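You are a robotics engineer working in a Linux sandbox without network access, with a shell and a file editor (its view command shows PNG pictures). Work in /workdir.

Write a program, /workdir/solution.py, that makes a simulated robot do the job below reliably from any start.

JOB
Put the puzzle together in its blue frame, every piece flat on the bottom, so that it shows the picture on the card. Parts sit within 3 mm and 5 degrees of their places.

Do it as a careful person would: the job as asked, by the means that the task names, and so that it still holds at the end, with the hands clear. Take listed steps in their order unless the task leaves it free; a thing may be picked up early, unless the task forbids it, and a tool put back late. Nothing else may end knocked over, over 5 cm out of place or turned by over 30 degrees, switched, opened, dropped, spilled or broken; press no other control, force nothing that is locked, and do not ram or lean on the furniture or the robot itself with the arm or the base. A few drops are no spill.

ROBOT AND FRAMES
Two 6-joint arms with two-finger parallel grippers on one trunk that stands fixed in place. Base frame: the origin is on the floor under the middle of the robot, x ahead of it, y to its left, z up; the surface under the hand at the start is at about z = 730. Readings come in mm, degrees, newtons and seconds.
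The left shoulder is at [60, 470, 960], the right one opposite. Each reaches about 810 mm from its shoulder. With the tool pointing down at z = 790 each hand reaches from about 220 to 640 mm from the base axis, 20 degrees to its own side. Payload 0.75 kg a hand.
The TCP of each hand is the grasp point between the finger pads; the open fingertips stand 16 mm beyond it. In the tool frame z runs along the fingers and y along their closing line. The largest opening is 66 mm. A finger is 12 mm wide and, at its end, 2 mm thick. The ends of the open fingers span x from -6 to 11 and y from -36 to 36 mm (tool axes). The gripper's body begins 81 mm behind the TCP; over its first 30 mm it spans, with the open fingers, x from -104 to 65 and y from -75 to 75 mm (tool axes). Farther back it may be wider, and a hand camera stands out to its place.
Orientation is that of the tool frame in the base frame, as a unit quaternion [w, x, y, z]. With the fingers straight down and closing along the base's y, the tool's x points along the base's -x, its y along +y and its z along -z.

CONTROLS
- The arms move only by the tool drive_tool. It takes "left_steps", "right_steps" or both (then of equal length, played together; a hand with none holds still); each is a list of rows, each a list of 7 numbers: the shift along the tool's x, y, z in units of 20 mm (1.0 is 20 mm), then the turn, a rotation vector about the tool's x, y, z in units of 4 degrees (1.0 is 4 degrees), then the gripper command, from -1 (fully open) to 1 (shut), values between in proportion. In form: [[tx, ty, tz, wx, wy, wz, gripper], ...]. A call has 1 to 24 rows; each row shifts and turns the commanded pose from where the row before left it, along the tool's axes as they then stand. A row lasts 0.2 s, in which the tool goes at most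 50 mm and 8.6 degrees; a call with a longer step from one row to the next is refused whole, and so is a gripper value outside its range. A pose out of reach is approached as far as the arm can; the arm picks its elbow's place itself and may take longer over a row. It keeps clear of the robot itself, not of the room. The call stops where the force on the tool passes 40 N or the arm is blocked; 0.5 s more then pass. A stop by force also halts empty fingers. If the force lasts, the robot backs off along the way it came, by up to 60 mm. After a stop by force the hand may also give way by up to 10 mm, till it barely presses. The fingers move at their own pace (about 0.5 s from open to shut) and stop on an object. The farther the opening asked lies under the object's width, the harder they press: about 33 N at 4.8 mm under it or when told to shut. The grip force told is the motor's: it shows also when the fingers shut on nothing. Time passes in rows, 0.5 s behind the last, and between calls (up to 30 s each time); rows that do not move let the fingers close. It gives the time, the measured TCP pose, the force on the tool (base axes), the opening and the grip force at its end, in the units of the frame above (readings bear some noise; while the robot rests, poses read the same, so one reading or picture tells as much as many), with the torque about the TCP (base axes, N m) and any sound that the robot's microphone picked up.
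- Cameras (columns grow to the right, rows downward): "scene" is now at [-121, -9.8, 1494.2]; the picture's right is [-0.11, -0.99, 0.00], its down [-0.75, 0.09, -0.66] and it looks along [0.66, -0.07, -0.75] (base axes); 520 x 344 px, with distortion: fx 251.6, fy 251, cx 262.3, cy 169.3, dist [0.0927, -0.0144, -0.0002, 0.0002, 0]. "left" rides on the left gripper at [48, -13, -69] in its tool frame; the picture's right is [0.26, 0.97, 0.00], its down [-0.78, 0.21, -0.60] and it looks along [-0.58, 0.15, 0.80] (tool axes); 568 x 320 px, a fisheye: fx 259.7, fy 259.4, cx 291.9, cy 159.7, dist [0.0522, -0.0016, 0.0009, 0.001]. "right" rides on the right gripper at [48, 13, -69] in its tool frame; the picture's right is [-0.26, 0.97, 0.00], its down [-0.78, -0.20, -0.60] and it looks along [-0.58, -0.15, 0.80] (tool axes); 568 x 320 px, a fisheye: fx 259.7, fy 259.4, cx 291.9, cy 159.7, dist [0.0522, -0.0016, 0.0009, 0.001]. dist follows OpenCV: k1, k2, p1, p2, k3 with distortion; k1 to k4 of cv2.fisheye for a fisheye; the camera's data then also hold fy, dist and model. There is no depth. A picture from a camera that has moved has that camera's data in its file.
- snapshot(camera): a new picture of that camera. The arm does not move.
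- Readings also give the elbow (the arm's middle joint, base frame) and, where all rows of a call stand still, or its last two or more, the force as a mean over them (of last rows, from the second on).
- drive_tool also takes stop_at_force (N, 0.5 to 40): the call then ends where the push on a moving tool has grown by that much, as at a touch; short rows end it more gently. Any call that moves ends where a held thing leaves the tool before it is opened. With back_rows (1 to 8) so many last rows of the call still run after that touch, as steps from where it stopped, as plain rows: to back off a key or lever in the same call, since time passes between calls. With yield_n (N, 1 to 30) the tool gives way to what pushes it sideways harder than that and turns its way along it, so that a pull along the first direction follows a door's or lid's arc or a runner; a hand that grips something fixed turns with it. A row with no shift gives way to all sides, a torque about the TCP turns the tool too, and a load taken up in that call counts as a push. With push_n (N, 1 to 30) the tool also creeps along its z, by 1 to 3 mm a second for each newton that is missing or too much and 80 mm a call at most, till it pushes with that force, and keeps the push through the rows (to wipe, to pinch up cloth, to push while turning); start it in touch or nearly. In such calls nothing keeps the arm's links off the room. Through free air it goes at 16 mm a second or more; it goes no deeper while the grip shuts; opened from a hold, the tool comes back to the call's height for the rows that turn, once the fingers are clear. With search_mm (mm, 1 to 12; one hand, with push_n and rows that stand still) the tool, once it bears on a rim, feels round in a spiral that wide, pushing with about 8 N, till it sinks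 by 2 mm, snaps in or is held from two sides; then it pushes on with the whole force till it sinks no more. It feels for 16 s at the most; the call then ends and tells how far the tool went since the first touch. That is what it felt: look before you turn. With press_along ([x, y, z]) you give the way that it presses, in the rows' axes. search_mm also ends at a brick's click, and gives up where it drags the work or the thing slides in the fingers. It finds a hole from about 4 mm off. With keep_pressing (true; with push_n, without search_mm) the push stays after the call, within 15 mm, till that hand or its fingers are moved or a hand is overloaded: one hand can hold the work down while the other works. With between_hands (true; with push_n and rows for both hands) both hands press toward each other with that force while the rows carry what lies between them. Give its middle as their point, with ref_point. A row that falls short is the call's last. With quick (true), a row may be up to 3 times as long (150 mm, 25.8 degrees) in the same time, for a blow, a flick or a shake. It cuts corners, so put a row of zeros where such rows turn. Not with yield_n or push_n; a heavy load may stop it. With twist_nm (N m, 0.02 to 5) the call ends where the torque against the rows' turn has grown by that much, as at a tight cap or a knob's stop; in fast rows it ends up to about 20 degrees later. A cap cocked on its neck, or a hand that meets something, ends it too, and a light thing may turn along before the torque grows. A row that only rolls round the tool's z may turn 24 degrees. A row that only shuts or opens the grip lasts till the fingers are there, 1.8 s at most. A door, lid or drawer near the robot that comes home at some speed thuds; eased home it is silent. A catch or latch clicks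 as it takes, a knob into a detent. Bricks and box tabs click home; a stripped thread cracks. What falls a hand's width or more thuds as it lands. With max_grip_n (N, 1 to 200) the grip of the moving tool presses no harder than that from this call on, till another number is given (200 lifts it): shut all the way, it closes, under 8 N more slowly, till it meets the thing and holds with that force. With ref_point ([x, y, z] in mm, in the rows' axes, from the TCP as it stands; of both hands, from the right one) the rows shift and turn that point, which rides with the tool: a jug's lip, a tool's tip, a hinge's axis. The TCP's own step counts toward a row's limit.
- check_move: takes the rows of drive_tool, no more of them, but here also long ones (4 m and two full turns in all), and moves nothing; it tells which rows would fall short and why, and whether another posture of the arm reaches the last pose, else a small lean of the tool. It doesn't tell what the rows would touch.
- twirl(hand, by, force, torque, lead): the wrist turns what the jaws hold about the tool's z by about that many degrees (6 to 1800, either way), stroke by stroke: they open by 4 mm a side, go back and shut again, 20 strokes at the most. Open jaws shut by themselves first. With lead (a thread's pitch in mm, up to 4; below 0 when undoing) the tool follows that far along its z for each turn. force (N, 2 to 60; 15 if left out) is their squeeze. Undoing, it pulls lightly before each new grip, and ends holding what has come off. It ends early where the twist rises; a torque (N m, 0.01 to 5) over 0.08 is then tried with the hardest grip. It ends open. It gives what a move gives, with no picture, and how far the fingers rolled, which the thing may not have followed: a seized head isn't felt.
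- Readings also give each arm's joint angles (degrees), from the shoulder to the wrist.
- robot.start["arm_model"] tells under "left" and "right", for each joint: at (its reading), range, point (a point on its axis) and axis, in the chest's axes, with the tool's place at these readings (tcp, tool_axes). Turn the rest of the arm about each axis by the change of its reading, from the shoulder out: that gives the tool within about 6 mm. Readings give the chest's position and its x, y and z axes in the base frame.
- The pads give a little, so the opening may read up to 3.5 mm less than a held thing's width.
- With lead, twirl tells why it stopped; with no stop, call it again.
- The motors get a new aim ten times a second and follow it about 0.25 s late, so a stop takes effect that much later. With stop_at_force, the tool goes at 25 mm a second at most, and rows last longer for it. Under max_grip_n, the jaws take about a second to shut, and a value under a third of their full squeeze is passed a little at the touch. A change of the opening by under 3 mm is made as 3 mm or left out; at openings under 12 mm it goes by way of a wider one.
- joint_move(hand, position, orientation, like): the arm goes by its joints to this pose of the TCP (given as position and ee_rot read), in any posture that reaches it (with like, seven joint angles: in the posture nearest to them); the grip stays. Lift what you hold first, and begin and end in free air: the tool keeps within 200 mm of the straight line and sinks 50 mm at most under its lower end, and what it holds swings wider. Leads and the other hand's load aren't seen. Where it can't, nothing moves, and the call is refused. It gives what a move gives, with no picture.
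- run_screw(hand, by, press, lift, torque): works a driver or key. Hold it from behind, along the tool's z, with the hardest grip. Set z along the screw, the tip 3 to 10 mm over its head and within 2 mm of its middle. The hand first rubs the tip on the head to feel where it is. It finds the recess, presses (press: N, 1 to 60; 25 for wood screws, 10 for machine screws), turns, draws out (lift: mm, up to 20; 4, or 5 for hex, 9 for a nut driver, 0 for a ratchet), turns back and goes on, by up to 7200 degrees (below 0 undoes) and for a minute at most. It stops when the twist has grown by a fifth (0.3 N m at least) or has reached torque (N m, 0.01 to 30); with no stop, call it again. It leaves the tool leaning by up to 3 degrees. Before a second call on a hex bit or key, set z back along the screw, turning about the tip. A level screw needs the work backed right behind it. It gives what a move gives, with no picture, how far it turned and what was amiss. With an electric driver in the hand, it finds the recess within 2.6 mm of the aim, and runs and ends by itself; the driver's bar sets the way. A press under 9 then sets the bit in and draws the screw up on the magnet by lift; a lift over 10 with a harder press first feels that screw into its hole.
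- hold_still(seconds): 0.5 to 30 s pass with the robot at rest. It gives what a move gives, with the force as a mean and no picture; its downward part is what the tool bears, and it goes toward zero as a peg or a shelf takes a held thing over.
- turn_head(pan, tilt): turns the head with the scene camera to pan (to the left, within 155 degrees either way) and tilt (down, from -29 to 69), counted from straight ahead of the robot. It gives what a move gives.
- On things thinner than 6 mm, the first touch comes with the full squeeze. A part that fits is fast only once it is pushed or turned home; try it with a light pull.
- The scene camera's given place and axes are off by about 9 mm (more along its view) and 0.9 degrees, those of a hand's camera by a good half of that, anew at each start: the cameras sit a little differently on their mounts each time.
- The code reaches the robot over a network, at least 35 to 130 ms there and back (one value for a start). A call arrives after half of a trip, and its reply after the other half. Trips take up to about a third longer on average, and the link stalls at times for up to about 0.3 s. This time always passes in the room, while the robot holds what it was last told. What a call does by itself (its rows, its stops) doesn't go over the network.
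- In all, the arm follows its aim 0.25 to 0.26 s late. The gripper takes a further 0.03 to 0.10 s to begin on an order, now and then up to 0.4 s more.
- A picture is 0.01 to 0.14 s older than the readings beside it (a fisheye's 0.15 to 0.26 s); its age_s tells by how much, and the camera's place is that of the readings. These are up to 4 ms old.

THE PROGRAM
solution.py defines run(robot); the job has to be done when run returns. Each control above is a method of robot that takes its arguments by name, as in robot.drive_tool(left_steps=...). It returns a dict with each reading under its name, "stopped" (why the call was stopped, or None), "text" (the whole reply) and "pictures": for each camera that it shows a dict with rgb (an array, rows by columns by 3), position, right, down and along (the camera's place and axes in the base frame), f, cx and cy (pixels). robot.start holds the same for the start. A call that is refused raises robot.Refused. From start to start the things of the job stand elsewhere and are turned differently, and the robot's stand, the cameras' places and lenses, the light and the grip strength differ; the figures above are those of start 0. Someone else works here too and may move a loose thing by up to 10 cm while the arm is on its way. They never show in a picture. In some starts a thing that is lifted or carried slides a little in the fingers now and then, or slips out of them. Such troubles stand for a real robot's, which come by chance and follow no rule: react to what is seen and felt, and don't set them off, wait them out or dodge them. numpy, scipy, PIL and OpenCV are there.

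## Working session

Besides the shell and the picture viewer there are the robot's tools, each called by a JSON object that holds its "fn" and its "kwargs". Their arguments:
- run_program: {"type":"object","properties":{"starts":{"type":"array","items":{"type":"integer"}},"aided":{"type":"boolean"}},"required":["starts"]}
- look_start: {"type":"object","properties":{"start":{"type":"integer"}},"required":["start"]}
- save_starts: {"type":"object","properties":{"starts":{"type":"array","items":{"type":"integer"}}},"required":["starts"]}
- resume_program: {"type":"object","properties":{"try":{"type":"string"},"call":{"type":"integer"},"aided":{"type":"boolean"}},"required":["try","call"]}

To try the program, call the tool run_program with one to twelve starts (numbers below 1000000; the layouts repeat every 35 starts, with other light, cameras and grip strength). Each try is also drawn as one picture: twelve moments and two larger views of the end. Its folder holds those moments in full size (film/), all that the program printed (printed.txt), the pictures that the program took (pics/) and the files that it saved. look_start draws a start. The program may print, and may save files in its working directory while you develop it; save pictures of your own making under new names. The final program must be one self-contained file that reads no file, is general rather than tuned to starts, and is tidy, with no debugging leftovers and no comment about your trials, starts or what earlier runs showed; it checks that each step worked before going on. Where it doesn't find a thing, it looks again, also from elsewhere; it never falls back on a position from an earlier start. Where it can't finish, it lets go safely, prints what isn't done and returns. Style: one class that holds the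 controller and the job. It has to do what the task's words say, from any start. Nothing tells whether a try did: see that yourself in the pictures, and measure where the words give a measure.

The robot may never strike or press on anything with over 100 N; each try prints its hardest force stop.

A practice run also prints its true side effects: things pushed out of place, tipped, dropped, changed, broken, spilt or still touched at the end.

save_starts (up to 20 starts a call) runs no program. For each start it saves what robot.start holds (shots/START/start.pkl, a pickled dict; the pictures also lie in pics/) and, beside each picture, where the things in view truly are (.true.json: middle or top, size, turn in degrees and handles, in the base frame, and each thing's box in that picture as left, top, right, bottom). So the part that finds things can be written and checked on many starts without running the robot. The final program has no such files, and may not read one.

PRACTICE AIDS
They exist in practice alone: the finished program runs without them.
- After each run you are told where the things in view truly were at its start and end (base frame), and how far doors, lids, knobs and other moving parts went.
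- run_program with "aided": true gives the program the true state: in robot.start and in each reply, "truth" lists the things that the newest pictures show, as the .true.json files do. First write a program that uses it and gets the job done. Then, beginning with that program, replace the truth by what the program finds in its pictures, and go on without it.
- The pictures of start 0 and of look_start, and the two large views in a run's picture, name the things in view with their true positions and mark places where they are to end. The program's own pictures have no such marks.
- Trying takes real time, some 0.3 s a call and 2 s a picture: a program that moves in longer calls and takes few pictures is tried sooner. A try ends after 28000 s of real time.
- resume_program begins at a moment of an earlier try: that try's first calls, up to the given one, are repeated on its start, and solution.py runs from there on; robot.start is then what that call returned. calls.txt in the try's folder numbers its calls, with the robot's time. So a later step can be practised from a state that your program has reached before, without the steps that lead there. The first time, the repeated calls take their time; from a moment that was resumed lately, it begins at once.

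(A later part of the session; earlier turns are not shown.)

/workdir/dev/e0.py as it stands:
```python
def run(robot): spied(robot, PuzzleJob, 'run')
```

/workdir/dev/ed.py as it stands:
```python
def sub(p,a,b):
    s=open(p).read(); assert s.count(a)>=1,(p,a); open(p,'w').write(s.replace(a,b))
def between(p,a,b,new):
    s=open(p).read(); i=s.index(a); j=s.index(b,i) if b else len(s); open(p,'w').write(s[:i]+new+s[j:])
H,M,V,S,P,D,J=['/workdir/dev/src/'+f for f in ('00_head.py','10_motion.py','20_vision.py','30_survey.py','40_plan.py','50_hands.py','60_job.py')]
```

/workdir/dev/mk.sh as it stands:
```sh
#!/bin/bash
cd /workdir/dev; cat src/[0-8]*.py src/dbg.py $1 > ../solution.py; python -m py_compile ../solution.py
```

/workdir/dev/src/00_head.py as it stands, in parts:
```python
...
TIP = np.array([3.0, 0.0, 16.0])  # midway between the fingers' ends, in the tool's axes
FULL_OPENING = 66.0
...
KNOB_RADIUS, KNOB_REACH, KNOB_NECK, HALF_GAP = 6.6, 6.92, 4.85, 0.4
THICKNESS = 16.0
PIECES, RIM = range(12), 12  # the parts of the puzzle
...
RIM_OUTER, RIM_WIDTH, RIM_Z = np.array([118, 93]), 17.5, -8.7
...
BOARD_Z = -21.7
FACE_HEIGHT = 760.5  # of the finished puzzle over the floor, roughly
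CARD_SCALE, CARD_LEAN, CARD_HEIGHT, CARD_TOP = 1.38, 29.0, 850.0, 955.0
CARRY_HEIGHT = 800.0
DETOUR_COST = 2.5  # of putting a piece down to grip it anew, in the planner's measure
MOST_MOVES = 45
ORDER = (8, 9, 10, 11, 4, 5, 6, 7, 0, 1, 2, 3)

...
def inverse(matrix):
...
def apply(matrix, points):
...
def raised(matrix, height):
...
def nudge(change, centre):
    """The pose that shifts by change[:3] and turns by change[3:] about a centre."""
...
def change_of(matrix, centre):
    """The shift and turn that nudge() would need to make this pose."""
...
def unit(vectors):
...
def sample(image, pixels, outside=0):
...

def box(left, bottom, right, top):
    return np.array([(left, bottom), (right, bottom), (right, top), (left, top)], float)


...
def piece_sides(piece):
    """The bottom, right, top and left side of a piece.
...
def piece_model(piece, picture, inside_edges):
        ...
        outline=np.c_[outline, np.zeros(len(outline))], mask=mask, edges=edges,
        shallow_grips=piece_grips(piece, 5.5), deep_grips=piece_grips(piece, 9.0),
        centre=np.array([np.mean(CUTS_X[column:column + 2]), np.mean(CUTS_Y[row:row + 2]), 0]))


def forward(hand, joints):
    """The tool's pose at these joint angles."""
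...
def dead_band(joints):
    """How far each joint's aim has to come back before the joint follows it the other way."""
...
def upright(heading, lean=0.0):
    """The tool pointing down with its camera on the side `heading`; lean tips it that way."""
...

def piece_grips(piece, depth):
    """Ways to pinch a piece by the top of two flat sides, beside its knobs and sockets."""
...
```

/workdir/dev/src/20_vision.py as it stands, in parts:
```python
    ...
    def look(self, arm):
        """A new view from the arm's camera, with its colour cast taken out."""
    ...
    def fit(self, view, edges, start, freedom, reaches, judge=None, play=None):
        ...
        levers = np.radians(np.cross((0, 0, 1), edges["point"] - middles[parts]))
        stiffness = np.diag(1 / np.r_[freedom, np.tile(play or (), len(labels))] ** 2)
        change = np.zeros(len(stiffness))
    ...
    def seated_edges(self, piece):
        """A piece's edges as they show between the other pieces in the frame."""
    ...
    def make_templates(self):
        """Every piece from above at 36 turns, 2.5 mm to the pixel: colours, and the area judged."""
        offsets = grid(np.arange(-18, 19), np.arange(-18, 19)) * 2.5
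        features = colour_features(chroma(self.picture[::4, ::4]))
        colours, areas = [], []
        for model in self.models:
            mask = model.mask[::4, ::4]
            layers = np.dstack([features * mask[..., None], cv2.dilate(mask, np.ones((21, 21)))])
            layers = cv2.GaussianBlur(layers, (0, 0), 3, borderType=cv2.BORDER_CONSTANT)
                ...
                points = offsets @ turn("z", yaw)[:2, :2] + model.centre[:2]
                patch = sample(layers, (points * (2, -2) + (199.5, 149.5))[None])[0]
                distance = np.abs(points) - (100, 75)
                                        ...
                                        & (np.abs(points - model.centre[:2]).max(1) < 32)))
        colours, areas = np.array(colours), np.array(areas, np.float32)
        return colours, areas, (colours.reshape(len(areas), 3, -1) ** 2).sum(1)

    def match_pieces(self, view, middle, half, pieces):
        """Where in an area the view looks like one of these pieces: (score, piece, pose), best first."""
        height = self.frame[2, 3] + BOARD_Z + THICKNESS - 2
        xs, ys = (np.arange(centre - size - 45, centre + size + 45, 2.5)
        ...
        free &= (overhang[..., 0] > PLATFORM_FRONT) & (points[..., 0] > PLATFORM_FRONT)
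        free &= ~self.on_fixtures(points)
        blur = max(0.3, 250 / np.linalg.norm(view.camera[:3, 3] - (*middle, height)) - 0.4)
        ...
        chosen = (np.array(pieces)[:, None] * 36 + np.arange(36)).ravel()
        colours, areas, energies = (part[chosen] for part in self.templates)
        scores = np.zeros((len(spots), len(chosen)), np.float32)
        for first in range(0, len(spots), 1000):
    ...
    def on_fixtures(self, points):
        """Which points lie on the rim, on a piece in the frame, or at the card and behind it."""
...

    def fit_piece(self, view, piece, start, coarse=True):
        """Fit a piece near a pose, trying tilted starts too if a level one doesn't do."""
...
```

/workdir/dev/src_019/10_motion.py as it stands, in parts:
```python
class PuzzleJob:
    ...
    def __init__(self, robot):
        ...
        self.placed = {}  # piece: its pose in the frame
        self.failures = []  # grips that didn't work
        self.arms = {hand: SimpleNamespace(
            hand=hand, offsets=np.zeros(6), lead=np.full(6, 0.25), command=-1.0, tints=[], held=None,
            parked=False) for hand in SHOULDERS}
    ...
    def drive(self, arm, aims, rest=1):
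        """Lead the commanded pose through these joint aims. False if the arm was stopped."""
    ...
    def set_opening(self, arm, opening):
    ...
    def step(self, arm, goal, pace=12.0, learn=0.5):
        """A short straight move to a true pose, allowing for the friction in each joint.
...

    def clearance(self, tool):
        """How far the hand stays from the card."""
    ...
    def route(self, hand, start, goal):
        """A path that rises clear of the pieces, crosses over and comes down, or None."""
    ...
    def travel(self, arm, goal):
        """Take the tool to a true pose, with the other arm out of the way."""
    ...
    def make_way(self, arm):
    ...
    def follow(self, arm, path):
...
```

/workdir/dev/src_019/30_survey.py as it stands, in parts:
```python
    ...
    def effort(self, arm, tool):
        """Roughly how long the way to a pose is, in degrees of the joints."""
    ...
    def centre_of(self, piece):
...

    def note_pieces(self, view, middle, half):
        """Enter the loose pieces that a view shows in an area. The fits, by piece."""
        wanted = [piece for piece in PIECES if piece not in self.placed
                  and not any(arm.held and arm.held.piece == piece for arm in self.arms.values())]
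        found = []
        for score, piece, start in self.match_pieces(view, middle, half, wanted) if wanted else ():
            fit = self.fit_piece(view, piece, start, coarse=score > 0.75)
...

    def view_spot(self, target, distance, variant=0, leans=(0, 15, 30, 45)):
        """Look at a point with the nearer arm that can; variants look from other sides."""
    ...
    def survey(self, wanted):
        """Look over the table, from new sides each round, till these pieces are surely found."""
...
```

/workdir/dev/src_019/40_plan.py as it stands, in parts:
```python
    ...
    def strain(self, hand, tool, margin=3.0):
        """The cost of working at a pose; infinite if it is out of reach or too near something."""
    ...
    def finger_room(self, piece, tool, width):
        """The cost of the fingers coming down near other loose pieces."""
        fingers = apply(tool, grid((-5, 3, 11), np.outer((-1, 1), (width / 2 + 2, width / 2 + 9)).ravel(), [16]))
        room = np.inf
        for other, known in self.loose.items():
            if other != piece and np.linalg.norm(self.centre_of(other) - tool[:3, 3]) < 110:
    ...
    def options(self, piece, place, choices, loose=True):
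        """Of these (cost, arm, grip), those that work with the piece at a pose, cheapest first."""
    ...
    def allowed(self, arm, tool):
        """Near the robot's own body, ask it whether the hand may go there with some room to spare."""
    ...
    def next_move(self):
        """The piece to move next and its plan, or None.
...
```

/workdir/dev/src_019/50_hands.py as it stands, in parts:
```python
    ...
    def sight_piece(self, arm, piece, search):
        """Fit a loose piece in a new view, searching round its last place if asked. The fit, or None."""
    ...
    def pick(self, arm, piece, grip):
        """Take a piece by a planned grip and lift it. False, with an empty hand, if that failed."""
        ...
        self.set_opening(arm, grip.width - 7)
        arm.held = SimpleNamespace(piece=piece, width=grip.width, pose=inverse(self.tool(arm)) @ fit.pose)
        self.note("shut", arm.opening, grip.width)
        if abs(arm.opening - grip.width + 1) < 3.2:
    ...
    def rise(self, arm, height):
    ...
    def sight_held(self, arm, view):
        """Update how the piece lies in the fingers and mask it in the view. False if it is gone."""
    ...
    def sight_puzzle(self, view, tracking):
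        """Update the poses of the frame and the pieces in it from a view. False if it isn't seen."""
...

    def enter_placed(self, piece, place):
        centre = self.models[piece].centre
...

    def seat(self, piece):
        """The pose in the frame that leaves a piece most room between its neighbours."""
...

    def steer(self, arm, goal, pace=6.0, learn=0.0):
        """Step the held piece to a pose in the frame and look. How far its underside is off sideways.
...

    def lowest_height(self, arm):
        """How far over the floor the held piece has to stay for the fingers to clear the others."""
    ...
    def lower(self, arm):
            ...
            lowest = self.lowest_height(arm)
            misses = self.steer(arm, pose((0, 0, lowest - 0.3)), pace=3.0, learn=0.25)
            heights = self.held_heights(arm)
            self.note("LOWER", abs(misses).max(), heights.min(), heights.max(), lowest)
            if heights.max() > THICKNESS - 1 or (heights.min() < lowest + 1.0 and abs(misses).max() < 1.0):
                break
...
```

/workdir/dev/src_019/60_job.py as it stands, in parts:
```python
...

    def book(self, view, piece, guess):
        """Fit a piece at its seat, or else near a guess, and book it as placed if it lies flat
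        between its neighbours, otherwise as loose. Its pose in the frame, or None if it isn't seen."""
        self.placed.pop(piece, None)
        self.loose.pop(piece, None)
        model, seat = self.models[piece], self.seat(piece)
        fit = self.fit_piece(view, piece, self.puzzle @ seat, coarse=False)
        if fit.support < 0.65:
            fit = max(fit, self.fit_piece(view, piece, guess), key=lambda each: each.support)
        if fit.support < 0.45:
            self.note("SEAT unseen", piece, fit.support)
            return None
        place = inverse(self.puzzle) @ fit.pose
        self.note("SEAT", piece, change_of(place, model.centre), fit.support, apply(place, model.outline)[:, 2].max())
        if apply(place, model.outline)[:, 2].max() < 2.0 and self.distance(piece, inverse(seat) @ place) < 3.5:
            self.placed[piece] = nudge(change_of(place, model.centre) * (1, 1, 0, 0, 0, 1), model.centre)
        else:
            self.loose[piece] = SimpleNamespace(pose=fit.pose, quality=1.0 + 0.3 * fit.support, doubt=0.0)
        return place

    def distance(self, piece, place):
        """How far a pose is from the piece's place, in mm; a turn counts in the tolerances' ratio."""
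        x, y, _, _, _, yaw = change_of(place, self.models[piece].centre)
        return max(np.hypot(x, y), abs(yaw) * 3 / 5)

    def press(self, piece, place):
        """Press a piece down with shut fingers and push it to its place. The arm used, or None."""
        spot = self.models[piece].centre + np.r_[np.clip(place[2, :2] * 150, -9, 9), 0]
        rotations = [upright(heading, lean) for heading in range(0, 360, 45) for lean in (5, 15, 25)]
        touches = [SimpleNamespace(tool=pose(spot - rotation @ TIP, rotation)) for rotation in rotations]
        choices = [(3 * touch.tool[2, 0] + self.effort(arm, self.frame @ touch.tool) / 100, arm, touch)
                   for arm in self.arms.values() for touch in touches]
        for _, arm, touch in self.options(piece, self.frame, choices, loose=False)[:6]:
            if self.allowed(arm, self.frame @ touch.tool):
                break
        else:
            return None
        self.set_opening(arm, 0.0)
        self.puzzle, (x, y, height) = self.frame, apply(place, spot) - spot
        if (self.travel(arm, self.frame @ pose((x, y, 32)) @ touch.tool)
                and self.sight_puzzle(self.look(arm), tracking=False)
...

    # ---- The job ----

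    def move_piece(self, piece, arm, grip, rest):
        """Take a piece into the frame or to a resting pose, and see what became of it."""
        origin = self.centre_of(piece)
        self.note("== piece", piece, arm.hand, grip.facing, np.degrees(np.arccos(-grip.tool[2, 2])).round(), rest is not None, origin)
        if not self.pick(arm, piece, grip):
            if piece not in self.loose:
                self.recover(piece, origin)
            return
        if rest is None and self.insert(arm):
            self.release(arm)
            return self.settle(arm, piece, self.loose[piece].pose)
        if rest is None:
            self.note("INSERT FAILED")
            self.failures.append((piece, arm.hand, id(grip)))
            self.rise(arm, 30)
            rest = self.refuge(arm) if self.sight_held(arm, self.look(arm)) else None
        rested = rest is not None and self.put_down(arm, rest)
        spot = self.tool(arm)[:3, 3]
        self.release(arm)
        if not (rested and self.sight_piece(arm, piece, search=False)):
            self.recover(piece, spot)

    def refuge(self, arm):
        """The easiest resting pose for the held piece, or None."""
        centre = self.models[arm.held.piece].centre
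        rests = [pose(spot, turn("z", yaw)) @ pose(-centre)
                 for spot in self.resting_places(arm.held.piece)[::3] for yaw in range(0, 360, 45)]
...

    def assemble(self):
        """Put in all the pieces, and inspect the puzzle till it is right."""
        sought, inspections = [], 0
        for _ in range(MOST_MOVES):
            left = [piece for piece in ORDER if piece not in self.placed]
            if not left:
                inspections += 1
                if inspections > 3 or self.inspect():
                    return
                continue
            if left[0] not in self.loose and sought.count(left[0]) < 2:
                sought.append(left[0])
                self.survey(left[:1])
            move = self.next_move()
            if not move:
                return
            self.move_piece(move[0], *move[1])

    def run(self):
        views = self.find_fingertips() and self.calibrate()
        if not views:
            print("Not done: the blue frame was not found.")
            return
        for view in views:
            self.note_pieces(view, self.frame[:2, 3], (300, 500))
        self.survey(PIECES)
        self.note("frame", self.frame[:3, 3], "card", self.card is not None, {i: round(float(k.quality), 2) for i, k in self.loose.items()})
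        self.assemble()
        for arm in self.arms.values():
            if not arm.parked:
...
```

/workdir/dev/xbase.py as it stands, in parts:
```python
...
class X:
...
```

```bash
cd /workdir/dev; cat > /tmp/e.py <<'E'
from ed import *
# grips: skewed ones for the edge of the reach
between(H,'def piece_grips(',None,'''def piece_grips(piece, depth, leans, skews=((0, 0),)):
    """Ways to pinch a piece by the top of two flat sides, beside its knobs and sockets.

    A skew is a sideways tilt and a turn of the hand; the piece swings into line as the fingers shut.
    """
    sides, grips = piece_sides(piece), []
    for first in (0, 1):
        (across, far, joint), (_, near, other) = sides[first], sides[first + 2]
        along, end, start = sides[first + 1][0], sides[first + 1][1], -sides[first - 1][1]
        joints = [each for each in (joint, other) if each]
        knobs = any(kind > 0 for _, kind, _ in joints)
        offsets = np.arange(0, (end - start) / 2 - 5, 0.5)
        for direction in (1, -1):
            clear = [offset for offset in offsets * direction
                     if all(abs((start + end) / 2 + offset - along @ point) >= (17.5 if knobs else 11)
                            for point, _, _ in joints)]
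            if not clear:
                continue
            spot = across * (far - near) / 2 + along * ((start + end) / 2 + clear[0])
            for facing, lean, (tilt, yaw) in itertools.product((along, -along), leans, skews):
                rotation = upright(np.degrees(np.arctan2(facing[1], facing[0])), lean)
                tip = np.r_[spot, 5 * abs(np.sin(np.radians(lean))) - depth]
                square = pose(tip - rotation @ TIP, rotation)
                tool = nudge((0, 0, 0, *(tilt * facing), yaw), tip) @ square
                cost = (abs(clear[0]) / 10 + 2 * knobs + (clear[0] * facing @ along < 0) * 0.3
                        + (abs(lean - 7) / 18) ** 2 + 2 * (lean < 0) + abs(tilt) / 2 + abs(yaw) / 4)
                grips.append(SimpleNamespace(tool=tool, swing=inverse(square) @ tool, facing=facing,
                                             width=far + near - 2 * HALF_GAP, cost=cost))
    return grips
''')
sub(H,'''        shallow_grips=piece_grips(piece, 5.5), deep_grips=piece_grips(piece, 9.0),''','''        shallow_grips=piece_grips(piece, 5.5, LEANS),
        deep_grips=piece_grips(piece, 9.0, LEANS) + piece_grips(piece, 8.5, LEANS[-2:], SKEWS),''')
sub(H,'''CARRY_HEIGHT = 800.0
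''','''CARRY_HEIGHT = 800.0
LEANS = (-15, 0, 10, 18, 25, 31, 36)  # of the hand in a grip; the farther it has to reach, the more
SKEWS = ((0, 12), (0, -12), (8, 0), (-8, 0), (8, 12), (-8, -12))  # for the very edge of its reach
''')
sub(M,'''    def clearance(self, tool):''','''    def rub(self, arm, point, press, track):
        """Bear down with a point of the hand by about `press` newtons and slide it along a track of
        level shifts. Waist and wrist alone do the sliding, so that the push stays the same."""
        local, band = apply(inverse(self.tool(arm)), point), dead_band(arm.joints)
        slopes = np.stack([apply(forward(arm.hand, arm.joints + arm.offsets + 0.01 * axis), local) - point
                           for axis in np.eye(6)], 1) * 100
        levers = np.r_[0, -slopes[2, 1:3], 0, 0, 0]
        middle = arm.joints + arm.lead - band / 2 * (1, 0, 1, 1, 1, 1) + press * levers / (levers @ levers)
        turns = np.zeros((len(track) + 1, 6))
        turns[1:, [0, 4]] = np.linalg.lstsq(slopes[:2, [0, 4]], np.transpose(track), rcond=0.05)[0].T
        return self.drive(arm, list(middle + turns[1:] + np.sign(np.diff(turns, axis=0)) * band / 2), rest=0)

    def clearance(self, tool):''')
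sub(H,'''def box(left''','''def spiral(middle, radius):
    """A track of one and a half widening turns that ends in its middle."""
    angles, radii = np.arange(13) * np.pi / 4, np.r_[np.linspace(radius - 0.5, radius + 0.5, 12), 0]
    return middle + radii[:, None] * np.c_[np.cos(angles), np.sin(angles)]


def box(left''')
# vision: the rim may slide more than the pieces; search on top of things
sub(V,'''        stiffness = np.diag(1 / np.r_[freedom, np.tile(play or (), len(labels))] ** 2)''','''        stiffness = np.diag(1 / np.r_[freedom, np.outer(1 + (labels == RIM), play or ()).ravel()] ** 2)''')
between(V,'    def fit_piece(',None,'''    def search_widths(self, view, piece, place):
        """From coarse to fine, the widths in pixels that a piece's edges are sought in."""
        distance = np.linalg.norm(apply(place, self.models[piece].centre) - view.camera[:3, 3])
        return [max(2.0, round(width * view.focal[0] / distance)) for width in (5, 3.5, 2, 1, 0.5)]

    def fit_piece(self, view, piece, start, coarse=True):
        """Fit a piece near a pose, trying tilted starts too if a level one doesn't do."""
        model, best = self.models[piece], None
        for tilt in ((0, 0), (13, 0), (-13, 0), (0, 13), (0, -13)):
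            guess = start @ nudge((0, 0, 0, *tilt, 0), model.centre)
            fit = self.fit(view, model.edges, guess, (5, 5, 6, 5, 5, 6), self.search_widths(view, piece, start))
            if best is None or fit.support > best.support:
                best = fit
            if best.support > 0.7 or not coarse:
                break
        return best

    def fit_seated(self, view, piece, place):
        """Fit a piece between its neighbours, near a pose in the frame."""
        start = self.puzzle @ place
        return self.fit(view, self.seated_edges(piece), start, (2, 2, 3, 3, 3, 2),
                        self.search_widths(view, piece, start)[1:])
''')
sub(V,'''        """Every piece from above at 36 turns, 2.5 mm to the pixel: colours, and the area judged."""''','''        """Every piece from above at 36 turns, 2.5 mm to the pixel: its colours, their strength, its
        face, and its face with the border that is bare round a piece that lies alone."""''')
sub(V,'''        colours, areas = [], []''','''        colours, faces, areas = [], [], []''')
sub(V,'''np.dstack([features * mask[..., None], cv2.dilate(mask, np.ones((21, 21)))])''','''np.dstack([features * mask[..., None], cv2.dilate(mask, np.ones((21, 21))), mask])''')
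sub(V,'''                patch = sample(layers, (points * (2, -2) + (199.5, 149.5))[None])[0]''','''                pixels = (points * (2, -2) + (199.5, 149.5))[None]
                patch = sample(layers[..., :4], pixels)[0]
                faces.append(sample(layers[..., 4], pixels)[0] ** 2)''')
sub(V,'''        colours, areas = np.array(colours), np.array(areas, np.float32)
        return colours, areas, (colours.reshape(len(areas), 3, -1) ** 2).sum(1)''','''        colours, faces, areas = (np.array(part, np.float32) for part in (colours, faces, areas))
        return colours, (colours.reshape(len(areas), 3, -1) ** 2).sum(1), faces, areas''')
sub(V,'''    def match_pieces(self, view, middle, half, pieces):
        """Where in an area the view looks like one of these pieces: (score, piece, pose), best first."""
        height = self.frame[2, 3] + BOARD_Z + THICKNESS - 2''','''    def match_pieces(self, view, middle, half, pieces, on_top):
        """Where in an area the view looks like one of these pieces: (score, piece, pose), best first.

        on_top: seek them lying on the frame or on other pieces, not on the bare board or table.
        """
        height = self.frame[2, 3] + (10 if on_top else BOARD_Z + THICKNESS - 2)''')
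sub(V,'''        free &= ~self.on_fixtures(points)''','''        free &= on_top | ~self.on_fixtures(points)''')
sub(V,'''        colours, areas, energies = (part[chosen] for part in self.templates)
''','''        colours, energies, faces, areas = (part[chosen] for part in self.templates)
        areas = faces if on_top else areas
''')
sub(S,'''    def note_pieces(self, view, middle, half):
        """Enter the loose pieces that a view shows in an area. The fits, by piece."""
        wanted = [piece for piece in PIECES if piece not in self.placed
                  and not any(arm.held and arm.held.piece == piece for arm in self.arms.values())]
        found = []
        for score, piece, start in self.match_pieces(view, middle, half, wanted) if wanted else ():''','''    def note_pieces(self, view, middle, half):
        """Enter the loose pieces that a view shows in an area. The fits, by piece."""
        wanted = [piece for piece in PIECES if piece not in self.placed
                  and not any(arm.held and arm.held.piece == piece for arm in self.arms.values())]
        found = []
        for score, piece, start in self.match_pieces(view, middle, half, wanted, False) if wanted else ():''')
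sub(S,'''    def view_spot(self''','''    def note_fallen(self, view, piece, middle):
        """Enter a piece that a view shows on top of other things near a spot. False if it doesn't."""
        fits = [self.fit_piece(view, piece, start)
                for _, _, start in self.match_pieces(view, middle, (120, 120), [piece], True)[:6]]
        self.note("FALLEN", piece, [round(fit.support, 2) for fit in fits])
        best = max(fits, key=lambda fit: fit.support, default=None)
        if best and best.support > 0.5:
            self.loose[piece] = SimpleNamespace(pose=best.pose, quality=1.0 + 0.3 * best.support, doubt=0.0)
        return piece in self.loose

    def view_spot(self''')
sub(P,'''        """The cost of the fingers coming down near other loose pieces."""''','''        """The cost of the fingers coming down on the frame or near other pieces."""''')
sub(P,'''        room = np.inf
''','''        local = apply(inverse(self.frame), fingers)
        room = -10 if (self.top_at(local) > np.maximum(local[:, 2], -THICKNESS)).any() else np.inf
''')
# hands
sub(D,'''        arm.held = SimpleNamespace(piece=piece, width=grip.width, pose=inverse(self.tool(arm)) @ fit.pose)''','''        arm.held = SimpleNamespace(piece=piece, width=grip.width,
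                                   pose=grip.swing @ inverse(self.tool(arm)) @ fit.pose)''')
between(D,'    def enter_placed(','    def seat(','')
between(D,'    def steer(','    def lowest_height(','''    def sunk(self, piece, place):
        """How far a piece at a pose in the frame has sunk between its neighbours, at the least."""
        edges = self.seated_edges(piece)
        return THICKNESS - apply(place, edges["point"][edges["seam"]])[:, 2].max(initial=0)

    def watch(self, arm, moved_freely):
        """Follow the held piece and the frame after a move.

        Raises LookupError if the arm was stopped, or the piece or the frame is no longer seen.
        """
        view = self.look(arm)
        if not (self.sight_held(arm, view) and self.sight_puzzle(view, tracking=True) and moved_freely):
            raise LookupError

    def steer(self, arm, goal, pace=6.0, learn=0.0):
        """Step the held piece to a pose in the frame and look. How far its underside is off sideways."""
        self.watch(arm, self.step(arm, self.puzzle @ goal @ inverse(arm.held.pose), pace, learn))
        model = self.models[arm.held.piece]
        underside = model.outline - (0, 0, THICKNESS)
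        self.note("  at", change_of(self.held_place(arm), model.centre - (0, 0, THICKNESS)), "goal", change_of(goal, model.centre)[[0, 1, 2, 5]])
        return abs(apply(self.held_place(arm), underside) - apply(goal, underside))[:, :2].max()

    def interlock(self, arm):
        """Set the held piece on its neighbours and wiggle it till it sinks in. False if it won't."""
        piece = arm.held.piece
        underside = self.models[piece].centre - (0, 0, THICKNESS)
        for press in (3.0, 3.0, 4.0, 2.5):
            for attempt in range(4):
                miss = self.steer(arm, raised(self.seat(piece), THICKNESS + 2.5), learn=0.5)
                if miss < 1.2 + 0.2 * attempt and self.held_heights(arm).max() < THICKNESS + 5.5:
                    break
            self.steer(arm, raised(self.seat(piece), THICKNESS - 1), pace=1.0)
            for radius in (1.2, 2.0, 2.8, 3.6, 2.0, 3.2):
                depth = self.sunk(piece, self.held_place(arm))
                if depth > 2.2:
                    return True
                if np.ptp(self.held_heights(arm)) > 4:
                    self.steer(arm, raised(self.seat(piece), THICKNESS - depth - 2), pace=1.5)
                point = apply(self.tool(arm) @ arm.held.pose, underside)
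                miss = (apply(self.puzzle @ self.seat(piece), underside) - point)[:2]
                self.watch(arm, self.rub(arm, point, press, spiral(miss, 1.2 if depth > 1.2 else radius)))
                self.note("SWEEP", radius, miss, self.sunk(piece, self.held_place(arm)), np.ptp(self.held_heights(arm)))
            if self.sunk(piece, self.held_place(arm)) > 1.8:
                return True
            self.steer(arm, raised(self.held_place(arm), 6.0), pace=2.0)
        return False

''')
sub(D,'''            misses = self.steer(arm, pose((0, 0, lowest - 0.3)), pace=3.0, learn=0.25)''','''            miss = self.steer(arm, pose((0, 0, lowest - 0.3)), pace=3.0, learn=0.25)''')
sub(D,'abs(misses).max(), heights','miss, heights')
sub(D,'abs(misses).max() < 1.0','miss < 1.0')
between(J,'    def book(','    # ---- The job','''    def book(self, view, piece, guess):
        """Fit a piece at its seat, or else near a guess, and book it as placed if it lies flat
        between its neighbours, otherwise as loose. Its pose in the frame, or None if it isn't seen."""
        self.placed.pop(piece, None)
        self.loose.pop(piece, None)
        model, seat = self.models[piece], self.seat(piece)
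        fit = self.fit_seated(view, piece, seat)
        if fit.support < 0.75:
            fit = max(fit, self.fit_piece(view, piece, guess), key=lambda each: each.support)
        if fit.support < 0.5:
            self.note("SEAT unseen", piece, fit.support)
            return None
        place = inverse(self.puzzle) @ fit.pose
        self.note("SEAT", piece, change_of(place, model.centre), fit.support, apply(place, model.outline)[:, 2].max())
        if self.is_flat(piece, place) and self.distance(piece, inverse(seat) @ place) < 3.5:
            self.placed[piece] = nudge(change_of(place, model.centre) * (1, 1, 0, 0, 0, 1), model.centre)
        else:
            self.loose[piece] = SimpleNamespace(pose=fit.pose, quality=1.0 + 0.3 * fit.support, doubt=0.0)
        return place

    def is_flat(self, piece, place):
        return apply(place, self.models[piece].outline)[:, 2].max() < 1.7

    def is_hooked(self, piece, place):
        """Whether a piece at a pose in the frame is near enough to its seat to be pressed home."""
        return self.distance(piece, inverse(self.seat(piece)) @ place) < 6 and self.sunk(piece, place) > 2

    def distance(self, piece, place):
        """How far a pose is from the piece's place, in mm; a turn counts in the tolerances' ratio."""
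        x, y, _, _, _, yaw = change_of(place, self.models[piece].centre)
        return max(np.hypot(x, y), abs(yaw) * 3 / 5)

    def press(self, piece, place):
        """Press a piece down with shut fingers and push it to its place. The arm used, or None."""
        spot = self.models[piece].centre + np.r_[np.clip(place[2, :2] * 150, -9, 9), 0]
        rotations = [upright(heading, lean) for heading in range(0, 360, 45) for lean in (5, 15, 25)]
        touches = [SimpleNamespace(tool=pose(spot - rotation @ TIP, rotation)) for rotation in rotations]
        choices = [(3 * touch.tool[2, 0] + self.effort(arm, self.frame @ touch.tool) / 100, arm, touch)
                   for arm in self.arms.values() for touch in touches]
        for _, arm, touch in self.options(piece, self.frame, choices, loose=False)[:6]:
            if self.allowed(arm, self.frame @ touch.tool):
                break
        else:
            return None
        self.set_opening(arm, 0.0)
        self.puzzle, (x, y, height) = self.frame, apply(place, spot) - spot
        if (self.travel(arm, self.frame @ pose((x, y, 32)) @ touch.tool)
                and self.sight_puzzle(self.look(arm), tracking=False)
                and self.step(arm, self.puzzle @ pose((x, y, height + 5)) @ touch.tool)
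                and self.step(arm, self.puzzle @ pose((x, y, -1)) @ touch.tool, pace=2.0, learn=0)):
            self.slide_tip(arm, self.puzzle[:2, :2] @ (-x, -y), shake=not self.is_flat(piece, place))
        self.rise(arm, 40)
        self.set_opening(arm, FULL_OPENING)
        return arm

    def slide_tip(self, arm, shift, shake):
        """Bear down with the fingertips and move them by a level shift, after a shake if asked."""
        tip = apply(self.tool(arm), TIP)
        goal = tip[:2] + shift
        for _ in range(1 + shake):
            self.rub(arm, tip, 5.0, spiral((0, 0), 2.0) if shake else np.zeros((2, 2)))
            tip = apply(self.tool(arm), TIP)
        for extra in (1.5, 2.5, 3.5, 4.5):
            miss = goal - tip[:2]
            self.note("SHOVE", shift, miss, tip[2])
            if np.linalg.norm(miss) < 0.7:
                break
            self.rub(arm, tip, 3.5, np.outer(np.linspace(0.25, 1, 4), miss + extra * unit(miss)))
            tip = apply(self.tool(arm), TIP)

    def settle(self, arm, piece, guess, tolerance):
        """Check a piece in the frame from where the arm is, and press it home if it stands proud
        or lies off its place. True if it was right at the first look."""
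        for attempt in range(4):
            view = self.look(arm)
            place = self.book(view, piece, guess) if self.sight_puzzle(view, tracking=False) else None
            if place is None:
                self.recover(piece, apply(guess, self.models[piece].centre))
                return False
            if piece in self.placed and self.distance(piece, place) < tolerance:
                return attempt == 0
            if attempt == 3 or not self.is_hooked(piece, place):
                return False
            self.note("PRESS", piece)
            guess, arm = self.puzzle @ place, self.press(piece, place)
            if not arm:
                return False

    def check(self, piece, guess, tolerance):
        """Go and settle a piece that should be at its seat. True if it was right."""
        self.checks.append(piece)
        view = self.view_spot(apply(self.frame, self.models[piece].centre), 130, self.checks.count(piece) - 1,
                              leans=(5, 15, 25))
        self.puzzle = self.frame
        return bool(view) and self.settle(view.arm, piece, guess, tolerance)

    def recover(self, piece, spot):
        """Look for a piece that went astray near a spot."""
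        self.note("RECOVER", piece, spot)
        self.placed.pop(piece, None)
        self.loose.pop(piece, None)
        for variant in range(4):
            view = self.view_spot(np.r_[spot[:2], FACE_HEIGHT], 230 - 50 * (variant % 2), variant)
            if view and (piece in self.note_pieces(view, spot[:2], (150, 150))
                         or self.note_fallen(view, piece, spot[:2])):
                return

    def inspect(self, tolerance):
        """Look at each piece in the frame from close above, and correct those that need it.
        True if all were right."""
        due = list(self.placed)
        for variant, aside in itertools.product(range(2), (-50, 50)):
            group = [piece for piece in due if self.models[piece].centre[0] * aside > 0]
            view = group and self.view_spot(apply(self.frame, (aside, 0, 0)), 160, variant, (15, 25))
            self.puzzle = self.frame
            if not view or not self.sight_puzzle(view, tracking=False):
                continue
            for piece in group:
                fit = self.fit_seated(view, piece, self.placed[piece])
                place = inverse(self.puzzle) @ fit.pose
                self.note("CHECKED", piece, change_of(place, self.models[piece].centre), fit.support, fit.doubt, change_of(self.placed[piece], self.models[piece].centre)[[0, 1, 5]])
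                if (fit.support > 0.6 and self.is_flat(piece, place)
                        and self.distance(piece, self.placed[piece]) < tolerance):
                    due.remove(piece)
        self.note("DOUBTED", due)
        return all([self.check(piece, self.frame @ self.placed[piece], tolerance) for piece in due])

''')
between(J,'    def move_piece(','    def refuge(','''    def move_piece(self, piece, arm, grip, rest):
        """Take a piece into the frame or to a resting pose, and see what became of it.
        False if the pieces in the frame may have been disturbed."""
        origin = self.centre_of(piece)
        clear = (abs(apply(inverse(self.frame), origin)[:2]) > RIM_OUTER).any()
        self.note("== piece", piece, arm.hand, grip.facing, np.degrees(np.arccos(-grip.tool[2, 2])).round(), rest is not None, origin)
        if not self.pick(arm, piece, grip):
            if piece not in self.loose:
                self.recover(piece, origin)
            return clear
        if rest is None and self.insert(arm):
            self.release(arm)
            return self.settle(arm, piece, self.loose[piece].pose, tolerance=4.0) and clear
        if rest is None:
            self.note("INSERT FAILED")
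            self.failures.append((piece, arm.hand, id(grip)))
            self.rise(arm, 30)
            clear, rest = False, self.refuge(arm) if self.sight_held(arm, self.look(arm)) else None
        rested = rest is not None and self.put_down(arm, rest)
        spot = self.tool(arm)[:3, 3]
        self.release(arm)
        if not (rested and self.sight_piece(arm, piece, search=False)):
            self.recover(piece, spot)
        return clear

''')
between(J,'    def assemble(','    def run(','''    def assemble(self):
        """Put in all the pieces, and inspect the puzzle till it is right."""
        sought, inspections, undisturbed = [], 0, True
        for _ in range(MOST_MOVES):
            left = [piece for piece in ORDER if piece not in self.placed]
            hooked = [piece for piece, known in self.loose.items() if self.checks.count(piece) < 2
                      and self.is_hooked(piece, inverse(self.frame) @ known.pose)]
            if hooked:
                self.check(hooked[0], self.loose[hooked[0]].pose, tolerance=4.0)
            elif not left:
                inspections += 1
                if inspections > 4 or self.inspect(tolerance=2.0):
                    return
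            elif not undisturbed and not self.loose_in_frame():
                self.inspect(tolerance=4.0)
                undisturbed = True
            elif left[0] not in self.loose and sought.count(left[0]) < 2:
                sought.append(left[0])
                self.survey(left[:1])
            elif move := self.next_move():
                undisturbed &= self.move_piece(move[0], *move[1])
            else:
                return

    def loose_in_frame(self):
        return [piece for piece in self.loose
                if (abs(apply(inverse(self.frame), self.centre_of(piece))[:2]) < RIM_OUTER).all()]

''')
sub(J,'''        clear = (abs(apply(inverse(self.frame), origin)[:2]) > RIM_OUTER).any()
''','''        clear = piece not in self.loose_in_frame()
''')
sub(M,'''        self.failures = []  # grips that didn't work
''','''        self.failures = []  # grips that didn't work
        self.checks = []  # pieces that needed a closer look
''')
sub(H,'MOST_MOVES = 45','MOST_MOVES = 70')
E
python < /tmp/e.py; ./mk.sh e0.py; timeout 550 python p1.py | grep -n "FAIL\|36\|3[0-9]" | grep "FAIL\|[lr]3[0-9]" | cut -c1-170
```

```text
1:0 [ 430 -225] 8r10 9r10 10l10> 10r10 11r10 4r10 5r10 6r10 7r18 0l10> 0r10 1r25> 1r10 2l31> 2r10 3r10 2s
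2:1 [ 330 -125] 8r0 9r31 10l31> 10r10 11r10 4l10 5r10 6r10 7r18 0l18 1l10> 1r10 2l25> 2r10 3r18 1s
3:2 [ 380 -175] 8r10 9r0 10l10> 10r10 11r10 4r10 5r10 6r10 7r10 0l10> 0r10 1l31> 1r10 2l10> 2r10 3l18> 3r10 3s
4:3 [ 430 -225] 8r10 9r0 10r25 11r10 4r10 5r10 6r10 7r10 0r18 1l10> 1r10 2l31> 2r10 3r10 1s
6:5 [ 480 -125] 8r18 9r10 4l10> 10l10> 10r31 11r0 4r18 5r0 6r10 7r18 0l18 1l0> 1r18 2l10> 2r18 3l15k> 3r18 2s
9:8 [ 380 -175] 8r10 9r10 10l25> 10r10 11r10 4r0 5r10 6r10 7r10 0l10> 0r10 1l31> 1r10 2l10> 2r10 3l10> 3r10 2s
10:9 [ 430 -225] 8r10 9r10 10l31> 10r10 11r10 4r10 5r10 6r10 7r10 0r10 1r18 2l10> 2r10 3l0> 3r10 1s
11:10 [ 380 -275] 8r10 9r10 10l31> 10r10 11r10 4r10 5r10 6r10 7r10 0r0 1r0 2l10> 2r10 3l10> 3r0 1s
13:12 [430 -75] 8r18 9r10 10l18> 10r25 11r0 4l31> 4l18 5r18 6r10 7r0 0l0 1l18k 2l25 3l10> 3r18 2s
14:13 [380 -75] 8r18 9r10 10l31> 10r10 11r10 4r31 5r10 6r10 7r0 0l10 1l0 2l18 3l10> 3r18 1s
16:15 [ 430 -225] 8r10 9r0 10l10> 10r18 11r10 4r10 5r0 6r10 7r10 0l10> 0r10 1l36> 1r10 2l10> 2r10 3r10 2s
17:16 [ 430 -125] 8r18> 8r18 9r10 4l25 10l0k> 10r18 11r10 5r10 6r10 7r10 0l10> 0r18 1l36> 1r10 2l10> 2r18 3l10> 3r10 3s
22:21 [ 430 -175] 8r10 9r0 10l33> 10r31> 10r10 11r0 4r0 5r10 6r10 7r10 0l10> 0r10 1l10> 1r10 2l18> 2r10 3l10> 3r10 3s
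28:27 [480 -75] 8r31 9r31 4l18 10l10> 10r25 11r10 5r10 6r18 7r25> 7r10 0l10 1l31 2l10> 2r25 3l10> 3r25 2s
30:29 [430 -75] 8r18 9r10 10l36> 10r10 11r0 4l18 5r10 6r0 7r25k> 7r10 0l10 1l18 2l18 3l25k> 3r18 2s
31:30 [ 330 -125] 8r0 9r25 10l10> 10r25 11r31> 11r10 4l18> 4l10 5r10 6r18 7r10 0l31> 0l0 1l0> 1r18 2l31 3r0 3s
32:31 [ 430 -175] 8r10 9r10 10l18> 10r31 11r10 4r0 5r10 6r10 7r10 0r18 1r25> 1r10 2l10> 2r10 3r10 1s
35:34 [ 430 -225] 8r10 9r10 10r25> 10r10 11r10 4r10 5r10 6r10 7r10 0l10> 0r10 1r25 2l10> 2r10 3l36> 3r10 3s
```

```bash
cd /workdir/dev; cat > /tmp/e.py <<'E'
from ed import *
sub(J,'''            elif not undisturbed and not self.loose_in_frame():
                self.inspect(tolerance=4.0)
                undisturbed = True
            elif left[0] not in self.loose and sought.count(left[0]) < 2:
                sought.append(left[0])
                self.survey(left[:1])
''','''            elif left[0] not in self.loose and sought.count(left[0]) < 2:
                sought.append(left[0])
                self.survey(left[:1])
            elif not undisturbed and set(left) <= set(self.loose) - set(self.loose_in_frame()):
                self.inspect(tolerance=4.0)
                undisturbed = True
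''')
E
python < /tmp/e.py; cat > e1.py <<'E'
class Dropper(PuzzleJob):
    rng=None; drops=0
    def hover(self, arm):
        if self.rng is None: self.rng=np.random.default_rng(int(abs(self.frame[0,3])*1000))
        r=self.rng
        if self.drops<4 and len(self.placed)>=2 and r.random()<0.3:
            kind=r.integers(4); xy=r.uniform(-70,70,2)*(kind>=2)+r.uniform(-2,2,2); h=(25,42,48,48)[kind]
            goal=raised(self.frame@pose((*xy,0))@inverse(arm.held.pose),h)
            if self.strain(arm.hand,goal)<np.inf:
                self.drops+=1; self.note("DROP",kind,xy); keep=arm.command
                if kind==3:
                    self.make_way(arm); path=self.route(arm.hand,self.tool(arm),goal); self.follow(arm,path[:-4]); arm.command=-1.0; self.follow(arm,path[-4:])
                else: self.travel(arm,goal); self.set_opening(arm,66)
                arm.command=keep; self.drive(arm,[],rest=3); return False
        return super().hover(arm)
def run(robot): spied(robot, Dropper, 'run')
E
./mk.sh e1.py
```

```text
(no output)
```

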